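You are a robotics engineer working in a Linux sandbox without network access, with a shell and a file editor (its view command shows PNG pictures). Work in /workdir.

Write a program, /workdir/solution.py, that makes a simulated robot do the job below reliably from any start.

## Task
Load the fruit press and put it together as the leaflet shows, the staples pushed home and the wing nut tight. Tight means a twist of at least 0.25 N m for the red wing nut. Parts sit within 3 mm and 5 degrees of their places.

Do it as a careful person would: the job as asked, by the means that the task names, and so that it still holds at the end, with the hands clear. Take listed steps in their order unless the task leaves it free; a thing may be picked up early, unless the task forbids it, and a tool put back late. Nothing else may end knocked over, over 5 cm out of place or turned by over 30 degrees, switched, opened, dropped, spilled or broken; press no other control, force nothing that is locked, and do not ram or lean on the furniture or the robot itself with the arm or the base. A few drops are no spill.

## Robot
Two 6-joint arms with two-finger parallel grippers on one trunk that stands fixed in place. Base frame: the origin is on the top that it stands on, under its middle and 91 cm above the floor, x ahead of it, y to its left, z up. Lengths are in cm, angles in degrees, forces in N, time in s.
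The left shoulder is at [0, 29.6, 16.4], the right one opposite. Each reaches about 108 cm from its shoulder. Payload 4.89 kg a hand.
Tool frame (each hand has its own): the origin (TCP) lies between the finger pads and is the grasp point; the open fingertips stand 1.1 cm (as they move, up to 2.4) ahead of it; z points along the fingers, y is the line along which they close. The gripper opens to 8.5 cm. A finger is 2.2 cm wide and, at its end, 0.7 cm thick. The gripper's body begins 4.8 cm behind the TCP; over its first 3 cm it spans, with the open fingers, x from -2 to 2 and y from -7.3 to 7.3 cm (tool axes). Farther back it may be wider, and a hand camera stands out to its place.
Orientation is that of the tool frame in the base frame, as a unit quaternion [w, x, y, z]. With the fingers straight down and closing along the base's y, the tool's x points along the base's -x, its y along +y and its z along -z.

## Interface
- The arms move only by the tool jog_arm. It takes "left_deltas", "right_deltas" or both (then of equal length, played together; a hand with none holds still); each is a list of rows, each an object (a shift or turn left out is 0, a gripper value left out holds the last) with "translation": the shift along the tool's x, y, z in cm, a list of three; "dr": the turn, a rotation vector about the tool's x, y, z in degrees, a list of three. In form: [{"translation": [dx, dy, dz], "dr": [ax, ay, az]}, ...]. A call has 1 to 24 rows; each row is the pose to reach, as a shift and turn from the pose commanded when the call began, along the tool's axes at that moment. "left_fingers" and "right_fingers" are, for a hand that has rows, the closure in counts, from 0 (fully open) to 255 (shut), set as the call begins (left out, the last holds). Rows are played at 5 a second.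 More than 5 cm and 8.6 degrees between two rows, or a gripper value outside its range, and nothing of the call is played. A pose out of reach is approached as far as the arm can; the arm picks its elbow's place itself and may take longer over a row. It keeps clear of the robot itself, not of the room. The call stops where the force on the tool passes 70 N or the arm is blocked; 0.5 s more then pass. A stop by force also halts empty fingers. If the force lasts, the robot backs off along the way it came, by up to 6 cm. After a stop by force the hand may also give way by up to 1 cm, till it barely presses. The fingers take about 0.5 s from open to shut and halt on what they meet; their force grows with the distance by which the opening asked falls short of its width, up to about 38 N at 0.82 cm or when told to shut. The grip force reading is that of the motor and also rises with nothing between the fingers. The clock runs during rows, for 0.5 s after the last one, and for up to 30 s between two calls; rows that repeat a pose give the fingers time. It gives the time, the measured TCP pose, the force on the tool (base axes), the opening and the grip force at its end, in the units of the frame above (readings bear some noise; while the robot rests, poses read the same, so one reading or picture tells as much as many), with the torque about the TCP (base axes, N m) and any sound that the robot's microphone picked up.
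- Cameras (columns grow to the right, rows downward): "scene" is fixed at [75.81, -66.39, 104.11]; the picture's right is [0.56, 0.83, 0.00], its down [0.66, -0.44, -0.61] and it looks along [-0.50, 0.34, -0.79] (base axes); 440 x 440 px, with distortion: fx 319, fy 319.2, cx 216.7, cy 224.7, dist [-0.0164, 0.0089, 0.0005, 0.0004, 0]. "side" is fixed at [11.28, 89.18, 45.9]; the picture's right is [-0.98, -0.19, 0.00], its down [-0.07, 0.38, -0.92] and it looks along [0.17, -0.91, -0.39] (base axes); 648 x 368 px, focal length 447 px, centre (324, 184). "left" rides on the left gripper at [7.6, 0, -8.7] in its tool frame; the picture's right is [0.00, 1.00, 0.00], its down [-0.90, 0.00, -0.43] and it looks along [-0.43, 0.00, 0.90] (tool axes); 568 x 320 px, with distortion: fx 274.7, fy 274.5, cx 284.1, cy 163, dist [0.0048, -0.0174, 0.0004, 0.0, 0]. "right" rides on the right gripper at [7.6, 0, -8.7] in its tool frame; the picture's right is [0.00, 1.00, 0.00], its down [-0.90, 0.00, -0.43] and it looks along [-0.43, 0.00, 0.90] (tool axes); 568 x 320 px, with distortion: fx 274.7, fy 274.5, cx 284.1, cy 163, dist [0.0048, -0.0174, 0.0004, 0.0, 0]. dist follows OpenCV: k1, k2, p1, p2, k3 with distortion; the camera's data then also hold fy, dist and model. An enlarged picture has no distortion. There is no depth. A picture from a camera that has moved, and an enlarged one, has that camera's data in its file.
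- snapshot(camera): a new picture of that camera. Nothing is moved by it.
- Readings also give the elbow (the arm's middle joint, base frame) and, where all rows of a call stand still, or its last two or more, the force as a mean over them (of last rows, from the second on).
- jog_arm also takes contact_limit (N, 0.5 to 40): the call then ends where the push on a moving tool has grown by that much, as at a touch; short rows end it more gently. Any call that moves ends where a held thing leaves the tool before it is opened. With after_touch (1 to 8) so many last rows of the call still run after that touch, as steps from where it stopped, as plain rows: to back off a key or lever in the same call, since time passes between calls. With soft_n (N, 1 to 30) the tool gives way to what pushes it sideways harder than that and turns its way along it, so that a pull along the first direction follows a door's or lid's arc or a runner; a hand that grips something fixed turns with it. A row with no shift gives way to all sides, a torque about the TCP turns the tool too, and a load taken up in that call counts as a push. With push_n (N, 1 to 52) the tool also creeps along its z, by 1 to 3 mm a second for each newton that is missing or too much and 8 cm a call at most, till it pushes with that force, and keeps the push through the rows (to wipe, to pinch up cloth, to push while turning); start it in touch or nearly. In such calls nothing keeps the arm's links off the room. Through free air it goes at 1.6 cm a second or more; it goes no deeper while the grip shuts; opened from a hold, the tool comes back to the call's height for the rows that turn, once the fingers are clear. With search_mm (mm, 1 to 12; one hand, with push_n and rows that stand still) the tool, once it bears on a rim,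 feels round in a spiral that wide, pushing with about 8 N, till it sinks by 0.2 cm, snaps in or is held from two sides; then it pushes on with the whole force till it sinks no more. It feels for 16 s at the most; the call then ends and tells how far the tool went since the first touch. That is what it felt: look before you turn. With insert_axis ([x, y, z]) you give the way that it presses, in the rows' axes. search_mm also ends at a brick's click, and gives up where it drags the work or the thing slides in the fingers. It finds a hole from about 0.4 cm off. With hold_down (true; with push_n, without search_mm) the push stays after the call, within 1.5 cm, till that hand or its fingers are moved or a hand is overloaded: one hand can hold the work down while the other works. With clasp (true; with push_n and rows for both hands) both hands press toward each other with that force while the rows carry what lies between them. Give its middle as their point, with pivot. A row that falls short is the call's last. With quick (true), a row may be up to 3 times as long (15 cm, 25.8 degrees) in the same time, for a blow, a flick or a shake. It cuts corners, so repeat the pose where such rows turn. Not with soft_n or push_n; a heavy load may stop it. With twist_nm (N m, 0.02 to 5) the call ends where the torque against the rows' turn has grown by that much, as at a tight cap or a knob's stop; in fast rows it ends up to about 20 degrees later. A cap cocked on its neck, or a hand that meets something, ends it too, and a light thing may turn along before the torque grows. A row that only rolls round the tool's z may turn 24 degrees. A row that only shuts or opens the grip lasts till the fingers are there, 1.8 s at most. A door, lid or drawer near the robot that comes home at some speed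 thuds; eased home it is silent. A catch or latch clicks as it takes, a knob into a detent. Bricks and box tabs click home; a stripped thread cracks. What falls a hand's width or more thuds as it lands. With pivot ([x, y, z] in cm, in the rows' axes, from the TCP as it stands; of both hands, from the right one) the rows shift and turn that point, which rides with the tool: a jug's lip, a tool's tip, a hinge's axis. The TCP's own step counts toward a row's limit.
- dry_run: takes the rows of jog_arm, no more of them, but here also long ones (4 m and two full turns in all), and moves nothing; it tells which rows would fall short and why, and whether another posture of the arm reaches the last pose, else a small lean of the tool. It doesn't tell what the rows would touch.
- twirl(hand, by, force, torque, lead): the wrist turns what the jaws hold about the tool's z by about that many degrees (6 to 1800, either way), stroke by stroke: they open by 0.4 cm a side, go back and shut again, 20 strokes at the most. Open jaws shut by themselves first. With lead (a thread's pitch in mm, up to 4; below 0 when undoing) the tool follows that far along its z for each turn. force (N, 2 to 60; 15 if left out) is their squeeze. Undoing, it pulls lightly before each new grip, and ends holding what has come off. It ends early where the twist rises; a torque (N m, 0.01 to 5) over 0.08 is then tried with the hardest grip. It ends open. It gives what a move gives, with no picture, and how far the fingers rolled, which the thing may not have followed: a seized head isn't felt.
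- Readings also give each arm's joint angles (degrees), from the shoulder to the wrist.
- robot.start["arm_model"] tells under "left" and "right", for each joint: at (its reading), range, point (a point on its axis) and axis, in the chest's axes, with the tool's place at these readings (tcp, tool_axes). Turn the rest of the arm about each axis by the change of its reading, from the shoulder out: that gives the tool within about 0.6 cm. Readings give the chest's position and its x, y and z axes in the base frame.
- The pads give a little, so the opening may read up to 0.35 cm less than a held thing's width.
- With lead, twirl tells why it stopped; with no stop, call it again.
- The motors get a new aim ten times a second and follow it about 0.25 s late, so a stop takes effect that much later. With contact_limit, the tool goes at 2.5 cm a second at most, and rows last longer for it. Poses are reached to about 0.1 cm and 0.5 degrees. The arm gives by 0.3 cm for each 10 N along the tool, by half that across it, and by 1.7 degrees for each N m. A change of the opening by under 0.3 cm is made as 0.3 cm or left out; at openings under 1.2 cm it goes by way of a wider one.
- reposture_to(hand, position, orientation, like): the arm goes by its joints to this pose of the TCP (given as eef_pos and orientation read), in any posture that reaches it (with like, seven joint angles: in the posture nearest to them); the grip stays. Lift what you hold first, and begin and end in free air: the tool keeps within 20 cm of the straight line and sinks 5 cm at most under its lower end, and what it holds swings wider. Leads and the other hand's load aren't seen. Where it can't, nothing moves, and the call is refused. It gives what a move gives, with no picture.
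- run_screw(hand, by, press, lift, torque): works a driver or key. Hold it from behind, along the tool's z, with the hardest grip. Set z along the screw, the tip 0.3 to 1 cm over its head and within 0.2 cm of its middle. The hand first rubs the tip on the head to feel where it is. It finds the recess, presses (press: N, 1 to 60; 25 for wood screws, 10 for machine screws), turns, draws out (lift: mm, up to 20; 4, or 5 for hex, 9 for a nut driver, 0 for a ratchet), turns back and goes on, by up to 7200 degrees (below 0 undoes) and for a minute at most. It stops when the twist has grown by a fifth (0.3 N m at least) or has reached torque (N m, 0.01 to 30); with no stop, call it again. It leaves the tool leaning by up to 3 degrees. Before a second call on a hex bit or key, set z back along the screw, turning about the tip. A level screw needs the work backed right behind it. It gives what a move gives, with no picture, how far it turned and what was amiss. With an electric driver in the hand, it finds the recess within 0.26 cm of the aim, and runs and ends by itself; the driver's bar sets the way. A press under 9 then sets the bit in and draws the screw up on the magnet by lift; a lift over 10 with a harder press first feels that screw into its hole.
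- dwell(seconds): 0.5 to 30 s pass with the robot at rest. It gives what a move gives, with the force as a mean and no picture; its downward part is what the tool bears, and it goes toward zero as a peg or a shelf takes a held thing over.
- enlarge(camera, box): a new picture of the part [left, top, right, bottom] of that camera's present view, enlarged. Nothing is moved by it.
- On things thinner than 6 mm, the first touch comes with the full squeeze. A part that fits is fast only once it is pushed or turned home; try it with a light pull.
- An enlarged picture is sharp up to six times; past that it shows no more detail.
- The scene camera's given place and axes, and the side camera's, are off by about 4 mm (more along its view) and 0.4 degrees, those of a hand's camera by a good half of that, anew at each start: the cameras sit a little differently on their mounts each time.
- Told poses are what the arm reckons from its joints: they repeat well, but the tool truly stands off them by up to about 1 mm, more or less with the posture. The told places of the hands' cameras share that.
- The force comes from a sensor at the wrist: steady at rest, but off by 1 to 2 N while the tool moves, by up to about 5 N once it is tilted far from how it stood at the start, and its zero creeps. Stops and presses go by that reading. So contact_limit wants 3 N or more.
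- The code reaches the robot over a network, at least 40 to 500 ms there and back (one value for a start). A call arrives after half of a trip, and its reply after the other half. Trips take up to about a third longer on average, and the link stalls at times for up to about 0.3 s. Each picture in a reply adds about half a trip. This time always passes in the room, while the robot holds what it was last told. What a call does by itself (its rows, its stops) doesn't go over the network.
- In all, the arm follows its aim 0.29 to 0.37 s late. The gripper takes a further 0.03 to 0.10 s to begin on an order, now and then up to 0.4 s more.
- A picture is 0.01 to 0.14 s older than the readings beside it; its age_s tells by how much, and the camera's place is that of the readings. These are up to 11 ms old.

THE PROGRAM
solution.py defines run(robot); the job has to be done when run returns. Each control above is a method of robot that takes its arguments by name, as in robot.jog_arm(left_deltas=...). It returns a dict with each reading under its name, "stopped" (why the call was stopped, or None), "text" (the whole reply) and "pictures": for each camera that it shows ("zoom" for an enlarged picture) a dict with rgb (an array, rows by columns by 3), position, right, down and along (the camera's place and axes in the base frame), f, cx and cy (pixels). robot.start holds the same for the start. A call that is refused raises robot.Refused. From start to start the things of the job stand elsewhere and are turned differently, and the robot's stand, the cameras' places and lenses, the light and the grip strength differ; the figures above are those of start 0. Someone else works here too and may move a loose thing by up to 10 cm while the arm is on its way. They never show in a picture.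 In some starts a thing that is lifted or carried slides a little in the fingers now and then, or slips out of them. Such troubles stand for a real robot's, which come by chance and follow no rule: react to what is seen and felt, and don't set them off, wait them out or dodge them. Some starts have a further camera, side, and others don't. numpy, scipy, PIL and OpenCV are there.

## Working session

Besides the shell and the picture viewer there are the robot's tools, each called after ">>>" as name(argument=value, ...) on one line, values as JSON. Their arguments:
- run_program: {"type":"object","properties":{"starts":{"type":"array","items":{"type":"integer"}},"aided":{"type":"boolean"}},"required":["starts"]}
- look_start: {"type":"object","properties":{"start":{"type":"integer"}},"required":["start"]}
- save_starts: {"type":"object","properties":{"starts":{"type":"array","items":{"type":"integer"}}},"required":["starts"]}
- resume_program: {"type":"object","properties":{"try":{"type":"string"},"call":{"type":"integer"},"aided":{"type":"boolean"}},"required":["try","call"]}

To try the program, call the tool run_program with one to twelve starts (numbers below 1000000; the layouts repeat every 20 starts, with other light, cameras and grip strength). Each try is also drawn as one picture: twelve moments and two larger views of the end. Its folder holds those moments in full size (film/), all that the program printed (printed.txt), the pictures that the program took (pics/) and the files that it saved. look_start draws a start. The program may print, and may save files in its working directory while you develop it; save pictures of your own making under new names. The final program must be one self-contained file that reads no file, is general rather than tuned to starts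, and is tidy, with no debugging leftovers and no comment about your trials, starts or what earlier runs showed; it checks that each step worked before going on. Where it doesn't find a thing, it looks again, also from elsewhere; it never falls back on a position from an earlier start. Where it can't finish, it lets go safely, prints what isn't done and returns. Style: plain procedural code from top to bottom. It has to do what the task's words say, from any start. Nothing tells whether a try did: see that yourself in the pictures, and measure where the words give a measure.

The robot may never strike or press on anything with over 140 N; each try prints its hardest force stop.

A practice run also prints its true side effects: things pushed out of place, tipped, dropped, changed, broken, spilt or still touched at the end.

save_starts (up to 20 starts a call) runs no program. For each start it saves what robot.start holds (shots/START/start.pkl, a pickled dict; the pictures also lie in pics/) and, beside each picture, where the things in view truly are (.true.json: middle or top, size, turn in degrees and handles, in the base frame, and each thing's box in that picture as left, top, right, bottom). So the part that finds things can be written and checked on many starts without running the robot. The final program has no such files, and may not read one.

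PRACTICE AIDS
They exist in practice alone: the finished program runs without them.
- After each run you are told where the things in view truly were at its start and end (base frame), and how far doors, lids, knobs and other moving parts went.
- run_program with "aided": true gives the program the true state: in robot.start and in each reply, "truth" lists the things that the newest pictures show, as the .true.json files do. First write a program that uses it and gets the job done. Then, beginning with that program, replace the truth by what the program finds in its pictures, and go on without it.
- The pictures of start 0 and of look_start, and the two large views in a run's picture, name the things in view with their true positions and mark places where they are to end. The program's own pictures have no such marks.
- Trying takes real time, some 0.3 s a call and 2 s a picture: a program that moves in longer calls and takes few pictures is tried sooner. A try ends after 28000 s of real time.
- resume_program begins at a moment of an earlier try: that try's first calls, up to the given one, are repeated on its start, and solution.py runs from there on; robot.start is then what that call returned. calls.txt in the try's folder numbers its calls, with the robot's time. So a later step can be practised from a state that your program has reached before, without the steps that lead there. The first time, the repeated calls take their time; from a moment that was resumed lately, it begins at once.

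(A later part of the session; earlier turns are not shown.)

```bash
cd /workdir; cat src/60_planning.py
```

```text
# ---------------------------------------------------------------- planning grasps

PARKINGS = (60, 110, 160, 20)
HOVER = SPINDLE_TOP + 2.5
PASSING = 11.0

# In the leaflet's order: each kind's seats in the press frame, and the height above its seat from which it is set down.
TASK = {
    'bag': ([turn(z=yaw) @ shift(z=FLOOR) for yaw in (0, 180)], 1.0),
    'half': ([turn(z=yaw) @ shift(z=FLOOR) for yaw in (0, 180)], 1.2),
    'staple': ([shift(x, 0, FLOOR + LUG_TOP - PIN_LENGTH) for x in (LUG_X, -LUG_X)], 2.9),
    'moon': ([turn(z=yaw) @ shift(z=9.2) for yaw in (0, 180)], 4.6),
    'block': ([shift(x, 0, 12.0) for x in (2.33, -2.33)], 1.2),
    'plate': ([shift(z=14.4)], 5.3),
    'washer': ([shift(z=16.8)], 2.9),
    'nut': ([shift(z=17.2)], 2.5),
}


def pinches(point, closing, pointing, width, tilts, cost=0.0, bite=0.0):
    """Grasps whose fingertips reach as far as the point, tilted about a line along which they close, that bite behind it."""
    grasps, closing, pointing = [], np.array(closing, float), np.array(pointing, float)
    for tilt in sorted({sign * tilt for tilt in tilts for sign in (1, -1)}):
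        along = moved(turn(*tilt * closing), pointing)
        tip = point - 1.1 * abs(np.sin(np.radians(tilt))) * pointing + bite * (along - (along @ pointing) * pointing)
        for across in (closing, -closing):
            grasps.append({'pose': frame(np.c_[np.cross(across, along), across, along], tip - fingertip(width) * along),
                           'width': width, 'cost': cost + abs(tilt) / 150})
    return grasps


def grasps_of(kind):
    """The grasps by which a kind is brought to its seat, and those by which it is picked up where it lies otherwise."""
    x_axis, y_axis, z_axis = np.eye(3)
    grasps = []
    if kind == 'bag':
        for x in (0, 1.9, -1.9, 2.2, -2.2):
            far = np.sqrt(5.72 ** 2 - max(abs(x) - 1.1, 0) ** 2)
            grasps += pinches((x, (far + 1.02) / 2, 1.6), y_axis, -z_axis, far - 1.02, (0, 15, 20, 25, 30, 45), abs(x) / 10)
        for x in (0, 2.0, -2.0):
            grasps += pinches((x, 3.6, 2.6), z_axis, y_axis, 5.2, (0, 35), 0.2) + pinches((x, 2.6, 2.6), z_axis, -y_axis, 5.2, (0, 35), 0.2)
    if kind == 'half':
        for angle in np.linspace(13.9, 166.1, 8):
            outward, cost = moved(turn(z=angle), x_axis), abs(angle - 90) / 120
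            grasps += pinches(6.5 * outward + (0, 0, 5.9), outward, -z_axis, 0.8, (0, 20, 25, 30, 35, 45, 55, 65), cost, 1.3)
            grasps += pinches(6.5 * outward + (0, 0, 2.6), outward, z_axis, 0.8, (0, 30, 55), cost + 0.3, 1.3)
    if kind == 'staple':
        grasps += pinches((0, 0, 3.55), x_axis, -z_axis, 1.0, (0, 15, 25, 35, 45), 0, 0.5)
        grasps += pinches((0, 0, 2.9), y_axis, -z_axis, 3.6, (0, 20, 45), 0.9)
        grasps += pinches((0, 0, 3.9), x_axis, z_axis, 1.0, (0, 25), 1.2)
        for side in (1, -1):
            for depth, cost in ((0.38, 1.0), (0.05, 2.0)):
                grasps += pinches((depth * side, 0, 3.0), y_axis, side * x_axis, 3.6, (0, 30, 45), cost)
            for height, width, cost in ((3.6, 1.0, 1.2), (2.4, 1.0, 1.6), (0.8, 0.6, 2.0)):
                grasps += pinches((0, -0.4 * side, height), x_axis, side * y_axis, width, (0, 15, 30, 45), cost)
    if kind == 'moon':
        for x in np.arange(-2, 2.1, 0.5):
            grasps += pinches((x, 3.17, 1.42), y_axis, -z_axis, 1.35, (0, 20, 25, 30, 35, 40), abs(x) / 20)
        grasps += pinches((0, 3.45, 0.25), y_axis, -z_axis, 5.1, (0, 30), 0.3) + pinches((0, 3.45, 0.8), y_axis, z_axis, 5.1, (0, 20), 0.3)
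        grasps += pinches((0, 3.17, 1.42), x_axis, -z_axis, 8.04, (0, 20, 35, 45), 0.3)
        for x in (0, 2.3, -2.3):
            grasps += pinches((x, 4.15, 0.6), z_axis, -y_axis, 1.17, (0, 20), 0.3) + pinches((1.5 * x, 2.2, 0.6), z_axis, y_axis, 1.17, (0, 20), 0.3)
        for side in (1, -1):
            grasps += pinches((3.6 * side, 2.8, 0.6), z_axis, -side * x_axis, 1.17, (0, 40, 55), 0.4)
    if kind == 'block':
        for roll, width, height in ((0, 2.2, 2.4), (90, 2.4, 2.2), (180, 2.2, 2.4), (270, 2.4, 2.2)):
            closing, pointing = moved(turn(y=roll), [x_axis, -z_axis])
            for y in (0, 2.3, -2.3, 2.8, -2.8):
                grasps += pinches((0, y, 1.2) + (height / 2 - 0.35) * pointing, closing, pointing, width, (0, 10, 20, 45), abs(y) / 20)
                grasps += pinches((0, y, 1.2) - 0.25 * pointing, closing, pointing, width, (0, 20, 35), 0.7 + abs(y) / 10)
    for yaw in range(0, 360, 20) if kind in ('plate', 'washer') else []:
        outward, closing = moved(turn(z=yaw), [x_axis, y_axis])
        if kind == 'plate':
            grasps += pinches(2.6 * outward + (0, 0, 0.4), z_axis, -outward, 0.8, (0,), 0.3)
            grasps += pinches(2.8 * outward + (0, 0, 1.3), closing, z_axis, 7.95, (0,), 0.3)
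        if kind == 'plate' and yaw < 180:
            grasps += pinches((0, 0, 1.0), closing, -z_axis, 3.4, (0, 20, 35))
        if kind == 'washer' and yaw < 180:
            grasps += pinches((0, 0, -0.3), closing, -z_axis, 3.6, (0, 20, 35)) + pinches((0, 0, 0.1), closing, -z_axis, 3.6, (0,), 0.8)
    for side in (1, -1) if kind == 'nut' else []:
        flats = moved(turn(z=22.5 * side), y_axis)
        grasps += pinches((0, 0, 0.8), flats, -z_axis, 3.33, (0, 25, 40))
        grasps += pinches((3.8 * side, 0, 2.7), y_axis, z_axis, 1.4, (0, 30), 0.3)
        for pointing in (y_axis, -y_axis):
            grasps += pinches((3.8 * side, 0, 2.1) + 0.6 * pointing, z_axis, pointing, 1.78, (0, 30, 50), 0.3)
    return grasps


def likes_of(kind):
    """The changes of pose that leave a kind looking and fitting the same."""
    middle = SHAPES[kind]['middle']
    yaws = {'staple': 180, 'block': 180, 'plate': 30, 'washer': 30, 'nut': 30}.get(kind, 360)
    flips = (0, 180) if kind in ('bag', 'block', 'washer') else (0,)
    return [turn(z=yaw) @ turned_about(np.eye(4), middle, (0, flip, 0)) for yaw in range(0, 360, yaws) for flip in flips]


def way_in(tool):
    """The poses from which the tool comes in to a grasp: high up, and a little way back along the fingers."""
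    back = tool @ shift(z=-6)
    return shift(z=max(0, 13.5 - back[2, 3])) @ back, back


def lifted(pose, kind, height):
    """The pose of a thing when it is raised until its lowest point is at least at that height."""
    return shift(z=max(2.0, height - moved(pose, SHAPES[kind]['edges'][:, :3])[:, 2].min())) @ pose


def way_up(kind, pose, slant):
    """The poses through which a thing is lifted: out from under an arm's collar, a little straight up, then up and so far aside from that arm."""
    offsets = np.vstack([(moved(pose, SHAPES[kind]['edges'][:, :3]) - point) * (1, 1, 0) for point in SHOULDER.values()])
    away = offsets[norm(offsets, axis=1).argmin()]
    out = max(COLLAR_RADIUS + 0.8 - norm(away), 0)
    free = shift(*out * unit(away) + (0, 0, 0.2 + 0.4 * out)) @ pose
    return [free, shift(z=2) @ free] + line(shift(z=2) @ free, shift(*slant * unit(away)) @ lifted(free, kind, 11), 3.5)


def entry(kind, tool):
    """The poses, from its seat, by which a part comes in when the tool holds it so: tight fits go in tipped, one side first."""
    if kind == 'half':
        tipped = turned_about(np.eye(4), (0, WALL_OUTER, 0), (-5.5, 0, 0))
        return [shift(0, -0.15, 1.2) @ tipped, shift(0, -0.15, 0.1) @ tipped, shift(0, 0.25, 0.1) @ tipped, shift(0, 0.25, 0.15)]
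    if kind == 'moon':
        side = -np.sign(tool[0, 2])
        return [shift(x * side, -0.04, z) @ turn(y=12 * side) for x, z in ((-0.35, 5.1), (-0.35, 3.8), (-0.05, 3.2), (0.03, 1.6))] + [shift(z=1.2)]
    return []


def release_gap(grasp):
    return grasp['width'] + 0.6


def openings(name, pose, grasps, things):
    """The grasps that have room among these things, each with its opening and merit."""
    kind, found = THINGS[name]['kind'], []
    for grasp in grasps:
        tool = pose @ grasp['pose']
        for spare in (1.8, 1.0) if hand_room(tool, grasp['width'], things) > 0.05 else []:
            room = min(hand_room(tool, grasp['width'] + spare, things + [(SHAPES[kind], pose)]) + 0.05,
                       hand_room(tool @ shift(z=-2), grasp['width'] + spare, things) - 0.05)
            if room > 0.15:
                merit = min(room, 0.5) + spare / 4 - grasp['cost'] - 0.3 * READING['tried'].count((kind, grasp['number']))
                found.append({**grasp, 'opening': min(grasp['width'] + spare, OPEN), 'merit': merit})
                break
    return sorted(found, key=lambda grasp: -grasp['merit'])


def takeable(name, pose):
    """The grasps from above that have room; there are none for a thing that lies partly under the pan."""
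    pan = [(SHAPES['pan'], THINGS['pan']['pose'])]
    if 'seat' not in THINGS[name] and min(distance_between(shape_of(name), shift(z=rise) @ pose, pan) for rise in (1, 2, 3, 4)) < -0.25:
        return []
    from_above = [grasp for grasp in GRASPS[THINGS[name]['kind']] if (pose @ grasp['pose'])[2, 2] < -0.35]
    return openings(name, pose, from_above, obstacles(name))


def placings(name, grasps, goals):
    """The pairs of grasp and goal that leave the gripper room to let go, with their merits, the best first."""
    things, options = obstacles(name), []
    for goal in goals:
        steepest = -0.99 if THINGS[name]['kind'] == 'nut' and goal[2, 3] > FLOOR else -0.35
        for grasp in grasps:
            tool = goal @ grasp['pose']
            room = hand_room(tool, release_gap(grasp), things) if tool[2, 2] < steepest else -1
            if room > 0.05:
                options.append((grasp['merit'] + 1.5 * min(room, 0.5) + 0.5 * min(room, 1.1), grasp, goal))
    return sorted(options, key=lambda option: -option[0])


def reach_room(hand, tools, gap, things, parkings=PARKINGS, load=None):
    """The parking of the other arm that leaves this one room at all these tool poses, and that room."""
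    ways, best = [joints_for(hand, tool) for tool in tools], (None, -9.0)
    for parking in parkings if all(map(allowed, ways)) else []:
        room = min(arm_room(hand, joints, gap, things, parked_joints(parking), load) for joints in ways)
        if room > best[1] + 0.3:
            best = parking, room
        if room > 1.5:
            break
    return best


def plan_taking(name, pose, hand, grasp):
    """How this hand takes a thing by a grasp and lifts it, and how much room the arm has for that."""
    kind, tool, things = THINGS[name]['kind'], pose @ grasp['pose'], obstacles(name)
    load, best = (SHAPES[kind], inv(grasp['pose'])), (0, -9.0)
    parking, room = reach_room(hand, [tool, *way_in(tool)], grasp['opening'], things)
    for slant in (0, 4, 8) if room > 0.4 and (hand, grasp['number']) not in READING['barred'] else ():
        tools = [step @ grasp['pose'] for step in way_up(kind, pose, slant)[2:]]
        if not slant or min(hand_room(tool, grasp['width'], things, load) for tool in tools) > 0.6:
            lift = reach_room(hand, tools, grasp['width'], things, (parking,), load)[1]
            best = (slant, lift) if lift > best[1] + 0.2 else best
        if best[1] > 1.8 or pose[2, 3] > FLOOR:
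            break
    return {'hand': hand, 'grasp': grasp, 'parking': parking, 'slant': best[0], 'room': min(room, best[1])}


def room_to_place(name, goal, hand, grasp, parkings=PARKINGS):
    kind, tool = THINGS[name]['kind'], goal @ grasp['pose']
    tools = [tool, way_in(tool)[0], lifted(goal, kind, HOVER if goal[2, 3] >= FLOOR - 0.1 else 11) @ grasp['pose']]
    tools += [goal @ step @ grasp['pose'] for step in entry(kind, grasp['pose'])[-2:-1]]
    return reach_room(hand, tools, release_gap(grasp), obstacles(name), parkings)


def plan_move(name, pose, grasps, goals):
    """The best way to bring a thing from its pose to one of the goals by one of the grasps, or None."""
    takings, best = {}, None
    for merit, grasp, goal in placings(name, grasps, goals):
        if best and merit < best['merit'] + 0.02:
            break
        for hand in SIDE:
            if (hand, grasp['number']) not in takings:
                takings[hand, grasp['number']] = plan_taking(name, pose, hand, grasp)
            move = takings[hand, grasp['number']]
            room = move['room'] > 0.4 and min(move['room'], room_to_place(name, goal, hand, grasp, (move['parking'],))[1])
            crossings = int(SIDE[hand] * (pose @ grasp['pose'])[1, 3] > 10) + int(SIDE[hand] * (goal @ grasp['pose'])[1, 2] < -0.2)
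            total = merit - 0.4 * max(2 - room, 0) - 0.1 * crossings
            if room > 0.4 and (not best or total > best['merit']):
                best = {**move, 'goal': goal, 'merit': total}
    return best


def meeting_pose(name, hand, giving, taking, waiting):
    """A pose in mid-air at which this hand can hold a thing by one grasp while the other hand comes to take it by another, or None."""
    dice, things, taker, best = np.random.default_rng(0), kept_clear(name), OTHER[hand], (None, 1.0)
    for axes in Rotation.random(1500, dice).as_matrix():
        pose = frame(axes, dice.uniform((28, -30, 22), (52, 30, 42))) @ shift(*-shape_of(name)['middle'])
        tools = [pose @ grasp['pose'] @ shift(z=-back) for back in (0, PASSING) for grasp in (giving, taking)]
        if max(tools[0][2, 2], tools[1][2, 2]) > 0.25 or not allowed(joints_for(hand, tools[0]), 12):
            continue
        ways = [joints_for(which, tool) for which, tool in zip((hand, taker) * 2, tools)]
        if all(allowed(joints, 12) for joints in ways):
            room = min(arm_room(taker, ways[3], taking['opening'], things, ways[0], other_gap=giving['width']),
                       arm_room(hand, ways[2], release_gap(giving), things, ways[1], other_gap=taking['width']),
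                       arm_room(hand, ways[0], giving['width'], things, parked_joints(waiting)),
                       hand_room(tools[0], OPEN, things, (shape_of(name), inv(giving['pose']))), hand_room(tools[3], OPEN, things))
            meet = min(body_room(taker, ways[1], taking['opening'], ways[0], giving['width']),
                       body_room(hand, ways[0], release_gap(giving), ways[1], taking['width']))
            merit = room + 0.1 * min(norm(pose[:2, 3] - THINGS['pan']['pose'][:2, 3]), 20) - pose[2, 3] / 50
            if meet > 0.3 and room > 1.5 and merit > best[1]:
                best = pose, merit
    return best[0]


def plan_passing(name, hand, giving, goals, waiting):
    """How the other hand, parked at waiting, can take a thing from this one in mid-air so that it reaches one of the goals; or None."""
    afloat, misses = shift(z=100), set()
    giver = [(gripper_shape(giving['width']), afloat @ giving['pose'])]
    grasps = [grasp for grasp in GRASPS[THINGS[name]['kind']] if any((goal @ grasp['pose'])[2, 2] < -0.35 for goal in goals)]
    for _, grasp, goal in placings(name, openings(name, afloat, grasps, giver), goals):
        pairs = [(giving['pose'] @ shift(z=-max(back, 0)), grasp['pose'] @ shift(z=min(back, 0))) for back in (0, 2, -2, 5, -5)]
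        if grasp['number'] in misses or any(distance_between(gripper_shape(release_gap(giving)), first, [(gripper_shape(grasp['opening']), second)]) < 0.5
                                            for first, second in pairs):
            continue
        parking, room = room_to_place(name, goal, OTHER[hand], grasp)
        meeting = meeting_pose(name, hand, giving, grasp, waiting) if room > 0.4 else None
        if meeting is not None:
            return {'hand': OTHER[hand], 'grasp': grasp, 'goal': goal, 'parking': parking, 'meeting': meeting}
        misses |= {grasp['number']} if room > 0.4 else set()
        if len(misses) > 5:
            break
    return None


def plan_handover(name, grasps, goals):
    """A move that only picks a thing up, by a grasp from which the other hand can take it on to one of the goals; or None."""
    for grasp in grasps:
        for hand in SIDE:
            move = plan_taking(name, THINGS[name]['pose'], hand, grasp)
            if move['room'] > 0.4 and plan_passing(name, hand, grasp, goals, move['parking']):
                return {**move, 'goal': None}
    return None


def free_spots(name):
    """Places on the table and the boards where there is room for a thing, the roomiest first."""
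    boards = [thing['pose'] for thing in THINGS.values() if thing['kind'] == 'board']
    others = np.vstack([points_of(other) for other, thing in THINGS.items() if other != name and thing['kind'] != 'board'])
    radius, spots = {'half': 7.5, 'bag': 6.0, 'moon': 6.0}.get(THINGS[name]['kind'], 4.5), []
    for x in np.arange(18, 54, 2.0):
        for y in np.arange(-44, 45, 2.0):
            inset = max([-depth_outside(SHAPES['board']['solids'][0][:-2], moved(inv(board), (x, y, 0))) for board in boards] + [-99])
            room = min(norm(others[:, :2] - (x, y), axis=1).min(), norm(THINGS['pan']['pose'][:2, 3] - (x, y)) - PAN_RADIUS,
                       *[norm(SHOULDER[hand][:2] - (x, y)) - 18 for hand in SIDE])
            if abs(inset) > radius and room > radius + 1:
                spots.append((min(room, radius + 6) - 0.02 * norm(middle_of(name)[:2] - (x, y)), (x, y, BOARD_TOP * (inset > 0))))
    chosen = []
    for _, spot in sorted(spots, reverse=True):
        if all(norm(np.subtract(spot, other)) > 7 for other in chosen):
            chosen.append(spot)
    return chosen[:5]


def standing(name, rests=()):
    """For each free spot and each way in which a thing may be left lying there, its poses."""
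    shape, kind = shape_of(name), THINGS[name]['kind']
    usual = [turn(y=90), turn(y=-90)] if kind == 'staple' else [turn(), turn(y=180)] if kind in ('bag', 'block') else [turn()]
    for spot in free_spots(name):
        for rest in rests or usual:
            pose = rest @ shift(*-shape['middle'])
            pose = shift(z=-moved(pose, shape['edges'][:, :3])[:, 2].min()) @ pose
            poses = [shift(*spot) @ turn(z=yaw) @ pose for yaw in range(0, 360, 30)]
            yield [pose for pose in poses if distance_between(shape, shift(z=0.6) @ pose, obstacles(name)) > 0.5]


def plan_detour(name, grasps, goals):
    """A move that leaves a thing where it can be taken anew in a way that reaches one of the goals, or None."""
    for poses in standing(name) if THINGS[name]['kind'] not in ('staple', 'washer') else []:
        for _ in range(3):
            move = plan_move(name, THINGS[name]['pose'], grasps, poses)
            if move is None:
                break
            if plan_move(name, move['goal'], takeable(name, move['goal']), goals):
                return {**move, 'detour': True}
            poses = [pose for pose in poses if pose is not move['goal']]
    return None


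def plan_clearing(name, grasps):
    """A move that only takes a thing to a free spot, to lie there in a usual way or else as it does now; or None."""
    for poses in [*standing(name), *standing(name, [frame(THINGS[name]['pose'][:3, :3])])]:
        move = plan_move(name, THINGS[name]['pose'], grasps, poses)
        if move:
            return {**move, 'detour': True}
    return None


def plan(name, grasps, goals, by_detour):
    """The most direct move towards one of the goals; failing that, or with no goals, one to open ground."""
    move = goals and (plan_move(name, THINGS[name]['pose'], grasps, goals) or by_detour and plan_detour(name, grasps, goals)
                      or plan_handover(name, grasps, goals))
    return move or by_detour and plan_clearing(name, grasps)


def openness(name, pose):
    """How far a thing at this pose keeps from the other things, the arms' feet and the ends of the work space."""
    middle = moved(pose, shape_of(name)['middle'])[:2]
    others = [(shape, place) for shape, place in obstacles(name) if shape is not SHAPES['board']]
    return min(distance_between(shape_of(name), pose, others, 8), middle[0] - 12, 50 - abs(middle[1]),
               *[norm(middle - point[:2]) - 18 for point in SHOULDER.values()])


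def pressing_tools(name, way):
    """Tool poses at which the shut fingers rest on a thing that is to be drawn this way: on its middle, or else on its leading side."""
    thing, lowest = [(shape_of(name), THINGS[name]['pose'])], points_of(name)[:, 2].min()
    for lean, spin in [(0, 0)] + [(lean, spin) for lean in (25, 45) for spin in (0, 180, 90)]:
        for ahead, heading in [(ahead, heading) for ahead in (0, 1.5, 3) for heading in range(0, 360, 45)]:
            point = middle_of(name)[:2] + ahead * unit(way[:2, 3])
            tool = shift(*point, lowest) @ turn(z=heading) @ turn(y=lean) @ turn(z=spin) @ DOWN @ shift(z=-fingertip(0))
            rise = next(rise for rise in np.arange(0, 20, 0.2) if distance_between(gripper_shape(0), shift(z=rise) @ tool, thing) > 0)
            if rise and distance_between(gripper_shape(0), shift(z=rise - 0.4) @ tool, thing) < -0.25:
                yield shift(z=rise) @ tool


def plan_dragging(name):
    """Ways to draw a thing into the open with fingers that press on it: the hand, the other's parking, the tool's pose and the shift."""
    pose, things = THINGS[name]['pose'], obstacles(name)
    ways = [shift(*xy) for length in (4, 8) for xy in arc(length, count=16)]
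    ways = [way for way in ways if openness(name, way @ pose) > openness(name, pose) + 0.5]
    for way in sorted(ways, key=lambda way: -openness(name, way @ pose))[:12]:
        gaps = [distance_between(shape_of(name), shift(z=0.2) @ step, things) for step in [pose] + line(pose, way @ pose, 1.0)]
        for tool in pressing_tools(name, way) if min(gaps) > min(gaps[0] - 0.1, -0.1) else []:
            for hand in SIDE if min(hand_room(step, 0, things) for step in [tool] + line(tool, way @ tool, 2.0)) > 0.3 else []:
                parking, room = reach_room(hand, [tool, way_in(tool)[0], way @ tool, way_in(way @ tool)[0]], 0, things)
                if room > 0.8:
                    yield hand, parking, tool, way


GRASPS = {kind: [{**grasp, 'number': number} for number, grasp in enumerate(grasps_of(kind))] for kind in TASK}
```

```bash
cd /workdir; cat src/70_handling.py
```

```text
# ---------------------------------------------------------------- taking and setting down

IN_HAND = np.array([0.3, 0.05, 0.3, 0.7, 2, 0.7])
SLID = np.array([1, 0.3, 1, 5, 12, 6])
NUDGED = np.array([1, 1, 0.001, 0.01, 0.01, 0.1])
ANCHOR = np.array([0.2, 0.2, 0.1, 0.001, 0.001, 0.001])

# How far a seated part may seem off: sideways, in height, in its turn and in its lean. The spindle centres the last three.
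LIMITS = {'bag': (0.22, 0.3, 3, 3.5), 'half': (0.24, 0.24, 3, 2), 'staple': (0.28, 0.3, 4.3, 6), 'moon': (0.24, 0.3, 3.5, 3),
          'block': (0.22, 0.3, 3, 6), 'plate': (0.5, 0.3, 90, 4), 'washer': (0.5, 0.35, 90, 7), 'nut': (0.5, 0.35, 90, 6)}
# What the task allows; it has to do where a kind has given trouble more than once.
TOLERANCE = (0.3, 0.3, 5, 5)
TROUBLES = []


def holds(hand):
    return hand in HELD and gap_now(hand) > max(0.2, HELD[hand]['grasp']['width'] - 0.8)


def held_name(hand):
    if not holds(hand):
        raise Trouble('the %s has slipped out' % HELD[hand]['name'])
    return HELD[hand]['name']


def tool_for(hand, pose):
    return pose @ inv(HELD[hand]['pose'])


def slid_fit(hand, views):
    """The best fit of a held thing that may have slid or swung far in the fingers, which only takes it downward."""
    name, axes, pads = HELD[hand]['name'], tool_pose(hand)[:3, :3], moved(tool_pose(hand), (0, 0, 1))
    pose, blockers, middle = THINGS[name]['pose'], solids_but(name), shape_of(name)['middle']
    turns = [(0, angle, 0) for angle in range(-90, 91, 10)] + [(x, 0, z) for x, z in arc(10, count=4)]
    starts = [shift(z=-sunk) @ turned_about(pose, pads, axes @ vector) for vector in turns for sunk in (0, 0.8)]
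    starts += [shift(*axes @ (x, 0, z)) @ pose for x, z in arc(1.2, count=6)]
    fits = [fitted(shape_of(name), start, views, blockers, SLID, SPANS, axes) for start in starts
            if moved(start, middle)[2] < middle_of(name)[2] + 0.4]
    fits = [fit for fit in fits if moved(fit[0], middle)[2] < middle_of(name)[2] + 0.6]
    return best_fit(name, views, [max(fits, key=lambda fit: fit[1])[0] if fits else pose], SLID, SPANS[2:], axes)


def measure_held(hand, views):
    """Finds how the thing sits in the fingers. One view alone has to speak clearly for a slide."""
    name, tool = held_name(hand), tool_pose(hand)
    pose, pads, doubt = THINGS[name]['pose'], moved(tool, (0, 0, 1)), 1.02 if len(views) > 1 else 1.12
    starts = [pose, tool @ inv(HELD[hand]['grasp']['pose'])] + [turned_about(pose, pads, angle * tool[:3, 1]) for angle in (-8, 8, -18, 18)]
    slack = IN_HAND
    if THINGS[name]['kind'] == 'half':
        starts, slack = starts + [pose @ turn(z=yaw) for yaw in (-4, 4, -8, 8)], IN_HAND * (1.5, 3, 1.5, 3, 1.5, 4)
    pose, score = best_fit(name, views, starts, slack, SPANS, tool[:3, :3], doubt=doubt)
    starts = [pose] + [shift(*tool[:3, :3] @ (x, 0, z)) @ pose for x, z in arc(0.5, count=6)]
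    pose, score = best_fit(name, views, starts, slack, SPANS[2:], tool[:3, :3], doubt=doubt)
    if score < GOOD + 0.08:
        slid, better = slid_fit(hand, views)
        if better > max((doubt + 0.06) * score, FAIR):
            pose, score = slid, better
    if score < 0.8 * FAIR:
        raise Trouble('the %s is not to be seen in the fingers' % name)
    THINGS[name]['pose'], HELD[hand]['pose'] = pose, inv(tool) @ pose


def look_at_held(robot, hand):
    measure_held(hand, [picture(robot, hand, points_of(held_name(hand)), 2.5)])


def glance_at_held(robot, hand):
    """Like look_at_held, where the step has to go on even if the thing doesn't show well."""
    try:
        look_at_held(robot, hand)
    except Trouble as trouble:
        print(trouble)


def ease(robot, hand, goal, what, limit=8):
    """Moves straight and slowly to a pose that should be reached without a touch."""
    if glide(robot, hand, goal, 1.0, contact_limit=limit):
        raise Trouble('the %s hand was stopped %s' % (hand, what))


def touch_down(robot, hand, goal, past=0.0, limit=5):
    """Lowers the tool to the goal, or that much past it, unless it bears on something; gives how far above the goal it ends."""
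    near = shift(z=0.7) @ goal
    if tool_pose(hand)[2, 3] < near[2, 3] + 0.3 or not glide(robot, hand, near, 0.4, contact_limit=limit):
        glide(robot, hand, shift(z=-past) @ goal, 0.11, contact_limit=limit)
    return tool_pose(hand)[2, 3] - goal[2, 3]


def close_on(robot, hand, name, grasp, origin):
    """Shuts the fingers on a thing; opens them again unless they meet it as they should."""
    thing = THINGS[name]
    miss = abs(set_fingers(robot, hand, 0) - grasp['width'])
    if miss > (0.11 if thing['kind'] == 'block' else 0.6):
        set_fingers(robot, hand, grasp['opening'])
        if miss < 0.3:
            thing.update(pose=thing['pose'] @ TWINS['block'][0], felt=True)
            raise Setback('the %s lies on another side than it seemed' % name)
        raise Trouble('the fingers did not close on the %s as they should' % name)
    HELD[hand] = {'name': name, 'grasp': grasp, 'pose': inv(tool_pose(hand)) @ thing['pose'], 'origin': origin}


def approach(robot, name, move):
    """Brings the hand above a thing; tells whether the arm can go on from there to take and lift it."""
    hand, grasp, thing = move['hand'], move['grasp'], THINGS[name]
    tool = thing['pose'] @ grasp['pose']
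    park(robot, OTHER[hand], move['parking'])
    lift = [pose @ grasp['pose'] for pose in way_up(thing['kind'], thing['pose'], move['slant'])]
    return (arrives(robot, hand, way_in(tool)[0], grasp['opening'])
            and in_reach(robot, hand, [way_in(tool)[1], tool @ shift(z=-2), tool @ shift(z=0.3), *lift]))


def grip(robot, name, move, views):
    """Takes hold of a thing from above it, and sees how the fingers have it."""
    hand, grasp, thing = move['hand'], move['grasp'], THINGS[name]
    READING['tried'].append((thing['kind'], grasp['number']))
    view = picture(robot, hand, points_of(name))
    if best_fit(name, [view], [thing['pose']], 0.1 * LOOSE, SPANS[2:])[1] < 0.5 * thing['score']:
        READING['tried'].pop()
        raise Trouble('the %s has been moved' % name)
    thing['pose'] = best_fit(name, views + [view], [thing['pose']], spans=SPANS[3:])[0]
    tool = thing['pose'] @ grasp['pose']
    ease(robot, hand, way_in(tool)[1], 'above the ' + name)
    ease(robot, hand, tool, 'on its way to the ' + name)
    close_on(robot, hand, name, grasp, thing['pose'])
    try:
        look_at_held(robot, hand)
    except Trouble:
        del HELD[hand]
        set_fingers(robot, hand, grasp['opening'])
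        raise


def hand_over(robot, hand, goals, waiting):
    """Passes the held thing to the other hand in mid-air; gives the move by which that hand brings it to one of the goals."""
    name, taker, held = held_name(hand), OTHER[hand], HELD[hand]
    move = plan_passing(name, hand, {**held['grasp'], 'pose': inv(held['pose'])}, goals, waiting)
    if not move:
        raise Setback('the other hand cannot take the %s over' % name)
    grasp, thing = move['grasp'], THINGS[name]
    travel(robot, hand, tool_for(hand, move['meeting']))
    look_at_held(robot, hand)
    travel(robot, taker, thing['pose'] @ grasp['pose'] @ shift(z=-PASSING), grasp['opening'])
    views = [picture(robot, which, points_of(held_name(hand))) for which in (hand, taker)]
    measure_held(hand, views)
    thing['pose'] = pose = best_fit(name, views[1:], [thing['pose']], 0.04 * LOOSE, SPANS[2:])[0]
    leaving = taker
    try:
        ease(robot, taker, pose @ grasp['pose'], 'on its way to the ' + name)
        close_on(robot, taker, name, grasp, held['origin'])
        HELD[taker]['pose'], leaving = inv(tool_pose(taker)) @ pose, hand
        del HELD[hand]
        set_fingers(robot, hand, release_gap(held['grasp']) + 0.3)
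    finally:
        glide(robot, leaving, tool_pose(leaving) @ shift(z=-PASSING), 1.5)
    look_at_held(robot, taker)
    park(robot, hand, move['parking'])
    return move


def raise_held(robot, hand, slant=0):
    """Lifts the held thing clear of all around it."""
    name = held_name(hand)
    kind, pose, height = THINGS[name]['kind'], THINGS[name]['pose'], HOVER if over_press(name) else 11
    THINGS[name].pop('seat', None)
    if points_of(name)[:, 2].min() < height - 0.5:
        way = way_up(kind, pose, slant)
        for step, limit in ((way[0], 25), (way[1], 25), (lifted(pose, kind, HOVER) if height == HOVER else way[-1], 15)):
            ease(robot, hand, tool_for(hand, step), 'lifting the ' + name, limit)


def let_go(robot, hand):
    """Opens the fingers a little and draws them back."""
    gap = release_gap(HELD[hand]['grasp'])
    held_name(hand)
    del HELD[hand]
    set_fingers(robot, hand, gap)
    withdraw(robot, hand)


def withdraw(robot, hand):
    high, back = way_in(tool_pose(hand))
    play(robot, hand, line(tool_pose(hand), back, 1.0) + line(back, high, 2.0) + [high])


def drag(robot, name):
    """Draws a wedged thing into the open; tells whether a hand could get at it."""
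    for _, (hand, parking, tool, way) in zip(range(6), plan_dragging(name)):
        park(robot, OTHER[hand], parking)
        if arrives(robot, hand, way_in(tool)[0], 0) and in_reach(robot, hand, [way_in(tool)[1], tool, way @ tool]):
            ease(robot, hand, way_in(tool)[1], 'above the ' + name)
            ease(robot, hand, shift(z=1.2) @ tool, 'on its way to the ' + name)
            touch_down(robot, hand, tool, 0.6, 4)
            start = shift(z=-0.2) @ tool_pose(hand)
            play(robot, hand, [start] * 2)
            glide(robot, hand, way @ start, 0.5, contact_limit=15)
            THINGS[name]['pose'] = shift(*(tool_pose(hand) - start)[:2, 3]) @ THINGS[name]['pose']
            withdraw(robot, hand)
            return True
    return False


def set_down(robot, hand, goal):
    """Leaves the held thing on the table or a board."""
    name = held_name(hand)
    travel(robot, hand, tool_for(hand, lifted(goal, THINGS[name]['kind'], 11)))
    glance_at_held(robot, hand)
    held_name(hand)
    touch_down(robot, hand, tool_for(hand, goal), 0.3)
    let_go(robot, hand)


# ---------------------------------------------------------------- seating parts on the press

def on_press(name):
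    return inv(THINGS['pan']['pose']) @ THINGS[name]['pose']


def over_press(name):
    return norm(points_of(name)[:, :2] - THINGS['pan']['pose'][:2, 3], axis=1).min() < PAN_RADIUS - 0.5


def seated(kind):
    return [name for name, thing in THINGS.items() if thing['kind'] == kind and thing.get('seat') is not None]


def misfit(name, seat):
    """How far a part is from a seat: sideways, in height, in its turn and in its lean."""
    kind, pose, middle = THINGS[name]['kind'], on_press(name), shape_of(name)['middle']
    vector = min((rotation_vector(pose @ inv(seat @ like)) for like in likes_of(kind)), key=norm)
    way = moved(pose, middle) - moved(seat, middle)
    return np.array([norm(way[:2]), abs(way[2]), abs(vector[2]), norm(vector[:2])])


def sits_well(name, seat, share=1.0):
    """Whether a part is as near to a seat as it should be; with a share, that much nearer sideways and in its turn."""
    kind = THINGS[name]['kind']
    limits = np.maximum(LIMITS[kind], TOLERANCE if TROUBLES.count(kind) > 1 else 0)
    return (misfit(name, seat) < limits * (share, 1, share, 1)).all()


def aim_for(kind, place):
    """Where exactly to bring a part: staples and half-moon boards go by how the basket stands."""
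    halves = [on_press(name) for name in seated('half')]
    if kind == 'staple':
        lugs = np.vstack([moved(half, [(-LUG_X, LUG_Y, LUG_TOP), (LUG_X, LUG_Y, LUG_TOP)]) for half in halves])
        first, second = lugs[lugs[:, 0] * place[0, 3] > 0]
        yaw = wrapped(np.degrees(np.arctan2(*(second - first)[1::-1])) - 90, 180)
        return shift(*(first + second)[:2] / 2, place[2, 3]) @ turn(z=0.6 * yaw) @ frame(place[:3, :3])
    if kind == 'moon':
        half = max(halves, key=lambda half: half[1, 1] * place[1, 1])
        return shift(half[0, 3], 0.5 * half[1, 3]) @ place
    return place


def watch(robot, hand, name, places):
    """Brings the other hand's camera to where it sees a part at these places in the press frame; gives the hands that watch."""
    poses = [THINGS['pan']['pose'] @ place for place in places]
    tools = [tool_for(hand, pose) for pose in poses]
    ways = [joints_for(hand, tool) for tool in tools + [way_in(tools[-1])[0]]]
    if any(joints is None for joints in ways):
        raise Trouble('the %s arm cannot bring the %s to its seat as it holds it' % (hand, name))
    hiding = solids_but(name) + solids_of([(gripper_shape(gap_now(hand)), tools[1])])
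    points = np.vstack([moved(pose, shape_of(name)['edges'][:, :3]) for pose in poses[:2]])
    came = take_viewpoint(robot, OTHER[hand], points, 34, [(tools[1] @ CAMERA)[:3, 3]], 58, hiding, ways)
    return [hand, OTHER[hand]] if came else [hand]


def anchors_in(views):
    """Measures the press anew, as the first view shows it; gives for each camera the shift that makes it see the press just there."""
    press = joined(SHAPES['pan'], *[placed(on_press(name), SHAPES['half']) for name in seated('half')])
    pose, score = best_fit('pan', views, [THINGS['pan']['pose']], NUDGED, shape=press)
    if score < 0.6 * FAIR:
        raise Trouble('the pan is not where it was seen')
    starts = [pose] + [shift(*xy) @ pose for xy in arc(0.2, count=4)]
    fits = [best_fit('pan', [view], starts, ANCHOR, SPANS[2:], shape=press)[0] for view in views]
    set_pan(shift(*(fits[0] - pose)[:2, 3]) @ pose)
    return {view['hand']: THINGS['pan']['pose'] @ inv(fit) for view, fit in zip(views, fits)}


def sight_pan(robot, hands):
    """Looks at the press with these hands' cameras, and gives their anchors. The basket may shift until it is locked."""
    views = [picture(robot, hand, points_of('pan'), 0.7) for hand in hands]
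    anchors = anchors_in(views)
    views = [{**view, 'told': anchors[view['hand']] @ view['told']} for view in views]
    if seated('half') and not seated('moon'):
        for name in seated('half'):
            THINGS[name]['pose'] = best_fit(name, views, [THINGS[name]['pose']], 0.1 * LOOSE, SPANS[3:])[0]
        THINGS['pan']['pose'] = best_fit('pan', views, [THINGS['pan']['pose']], NUDGED, SPANS[2:])[0]
    return anchors


def anchored_views(robot, anchors, name):
    views = [picture(robot, hand, points_of(name)) for hand in anchors]
    return [{**view, 'told': anchors[view['hand']] @ view['told']} for view in views]


def bring_to_seat(robot, hand, place):
    """Carries the held part over its seat and lowers it there; gives the hands whose cameras watch."""
    name = held_name(hand)
    kind = THINGS[name]['kind']
    outward = unit(moved(place, shape_of(name)['middle']) * (1, 1, 0)) * (kind in ('bag', 'half', 'moon', 'block'))
    aside = shift(*0.5 * outward + (0, 0, TASK[kind][1])) @ place
    high = lifted(aside, kind, HOVER)

    def tool_at(pose):
        return tool_for(hand, THINGS['pan']['pose'] @ pose)

    def measure():
        measure_held(hand, anchored_views(robot, anchors, held_name(hand)))

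    travel(robot, hand, tool_at(high))
    hands = watch(robot, hand, held_name(hand), [high, aside, place])
    anchors = sight_pan(robot, hands)
    measure()
    if hand_room(tool_at(place), gap_now(hand) + 0.4, obstacles(name)) < -0.05:
        raise Setback('the %s has turned too far in the fingers' % name)
    glide(robot, hand, tool_at(high))
    ease(robot, hand, tool_at(aside), 'lowering the ' + name)
    anchors = sight_pan(robot, hands)
    measure()
    for offset in [(0, 0), (0, 0), *arc(0.15, count=4)]:
        aim = aim_for(kind, place)
        way = [shift(*offset) @ aim @ step for step in entry(kind, inv(HELD[hand]['pose']))] or [shift(*offset, TASK[kind][1]) @ aim]
        ease(robot, hand, tool_at(way[0]), 'over the seat of the ' + name)
        rows = [pose for a, b in zip(way, way[1:]) for pose in line(tool_at(a), tool_at(b), 0.25, 2)]
        if not play(robot, hand, rows, contact_limit=6):
            left = touch_down(robot, hand, tool_at(aim if rows or kind in ('bag', 'block') else shift(*offset) @ aim))
            if kind == 'nut' and left < 1.6:
                return hands
            if kind == 'staple' and push_staple(robot, hand, tool_at(aim)):
                slide(robot, hand, tool_at(frame(place[:3, :3], on_press(name)[:3, 3])))
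                centre_basket(robot, hand, hands)
                return hands
            measure()
            if kind not in ('nut', 'staple') and sits_well(name, aim, 0.7):
                if kind == 'half':
                    slide(robot, hand, tool_at(aim))
                return hands
        glide(robot, hand, shift(z=max(tool_at(way[0])[2, 3] - tool_pose(hand)[2, 3], 0.3)) @ tool_pose(hand), 0.7)
        measure()
    raise Trouble('the %s does not go down to its seat' % name)


def slide(robot, hand, goal):
    """Sets the held part right on its seat, without lifting it."""
    goal = shift(z=tool_pose(hand)[2, 3] - goal[2, 3]) @ goal
    play(robot, hand, line(tool_pose(hand), goal, 0.1, 1.5) + [goal], contact_limit=6)


def push_staple(robot, hand, goal):
    """Pushes the held staple into the lugs, feeling for their holes if it bears on them; tells whether it went home."""
    if tool_pose(hand)[2, 3] > goal[2, 3] + PIN_LENGTH - 0.3:
        play(robot, hand, [tool_pose(hand)] * 3, push_n=10, search_mm=3, insert_axis=(-tool_pose(hand)[2, :3]).tolist())
        held_name(hand)
    if tool_pose(hand)[2, 3] < goal[2, 3] + PIN_LENGTH - 0.3:
        glide(robot, hand, shift(z=goal[2, 3] - 0.7 - tool_pose(hand)[2, 3]) @ tool_pose(hand), 0.12, contact_limit=12)
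    return tool_pose(hand)[2, 3] < goal[2, 3] + 0.25


def centre_basket(robot, hand, hands):
    """With the last staple home and still held, takes up the basket's play in the pan so that it stands in the middle."""
    for _ in range(2 * len(seated('staple'))):
        sight_pan(robot, hands)
        off = np.mean([moved(on_press(name), shape_of(name)['middle'])[0] for name in seated('half')])
        if abs(off) > 0.1:
            slide(robot, hand, shift(*-np.clip(off, -0.25, 0.25) * THINGS['pan']['pose'][:3, 0]) @ tool_pose(hand))


def check_seat(robot, anchors, name):
    """Measures a part that lies on the press, and notes it as seated if it sits well."""
    thing, seats = THINGS[name], TASK[THINGS[name]['kind']][0]
    thing['seat'] = None
    pose, score = searched_fit(name, anchored_views(robot, anchors, name), thing['pose'])
    if score < FAIR:
        raise Setback('the %s is not to be seen on its seat' % name)
    thing.update(pose=pose, score=score)
    seat = min(range(len(seats)), key=lambda seat: misfit(name, seats[seat])[0])
    if not sits_well(name, seats[seat]):
        raise Setback('the %s does not sit well' % name)
    thing['seat'] = seat


def check_afresh(robot, name):
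    """Like check_seat, from viewpoints that are chosen for it."""
    hands = []
    for hand in SIDE:
        eyes = [(tool_pose(other) @ CAMERA)[:3, 3] for other in hands]
        hands += [hand] * take_viewpoint(robot, hand, points_of(name), 32, eyes, 45, solids_but(name))
    check_seat(robot, sight_pan(robot, hands), name)
```

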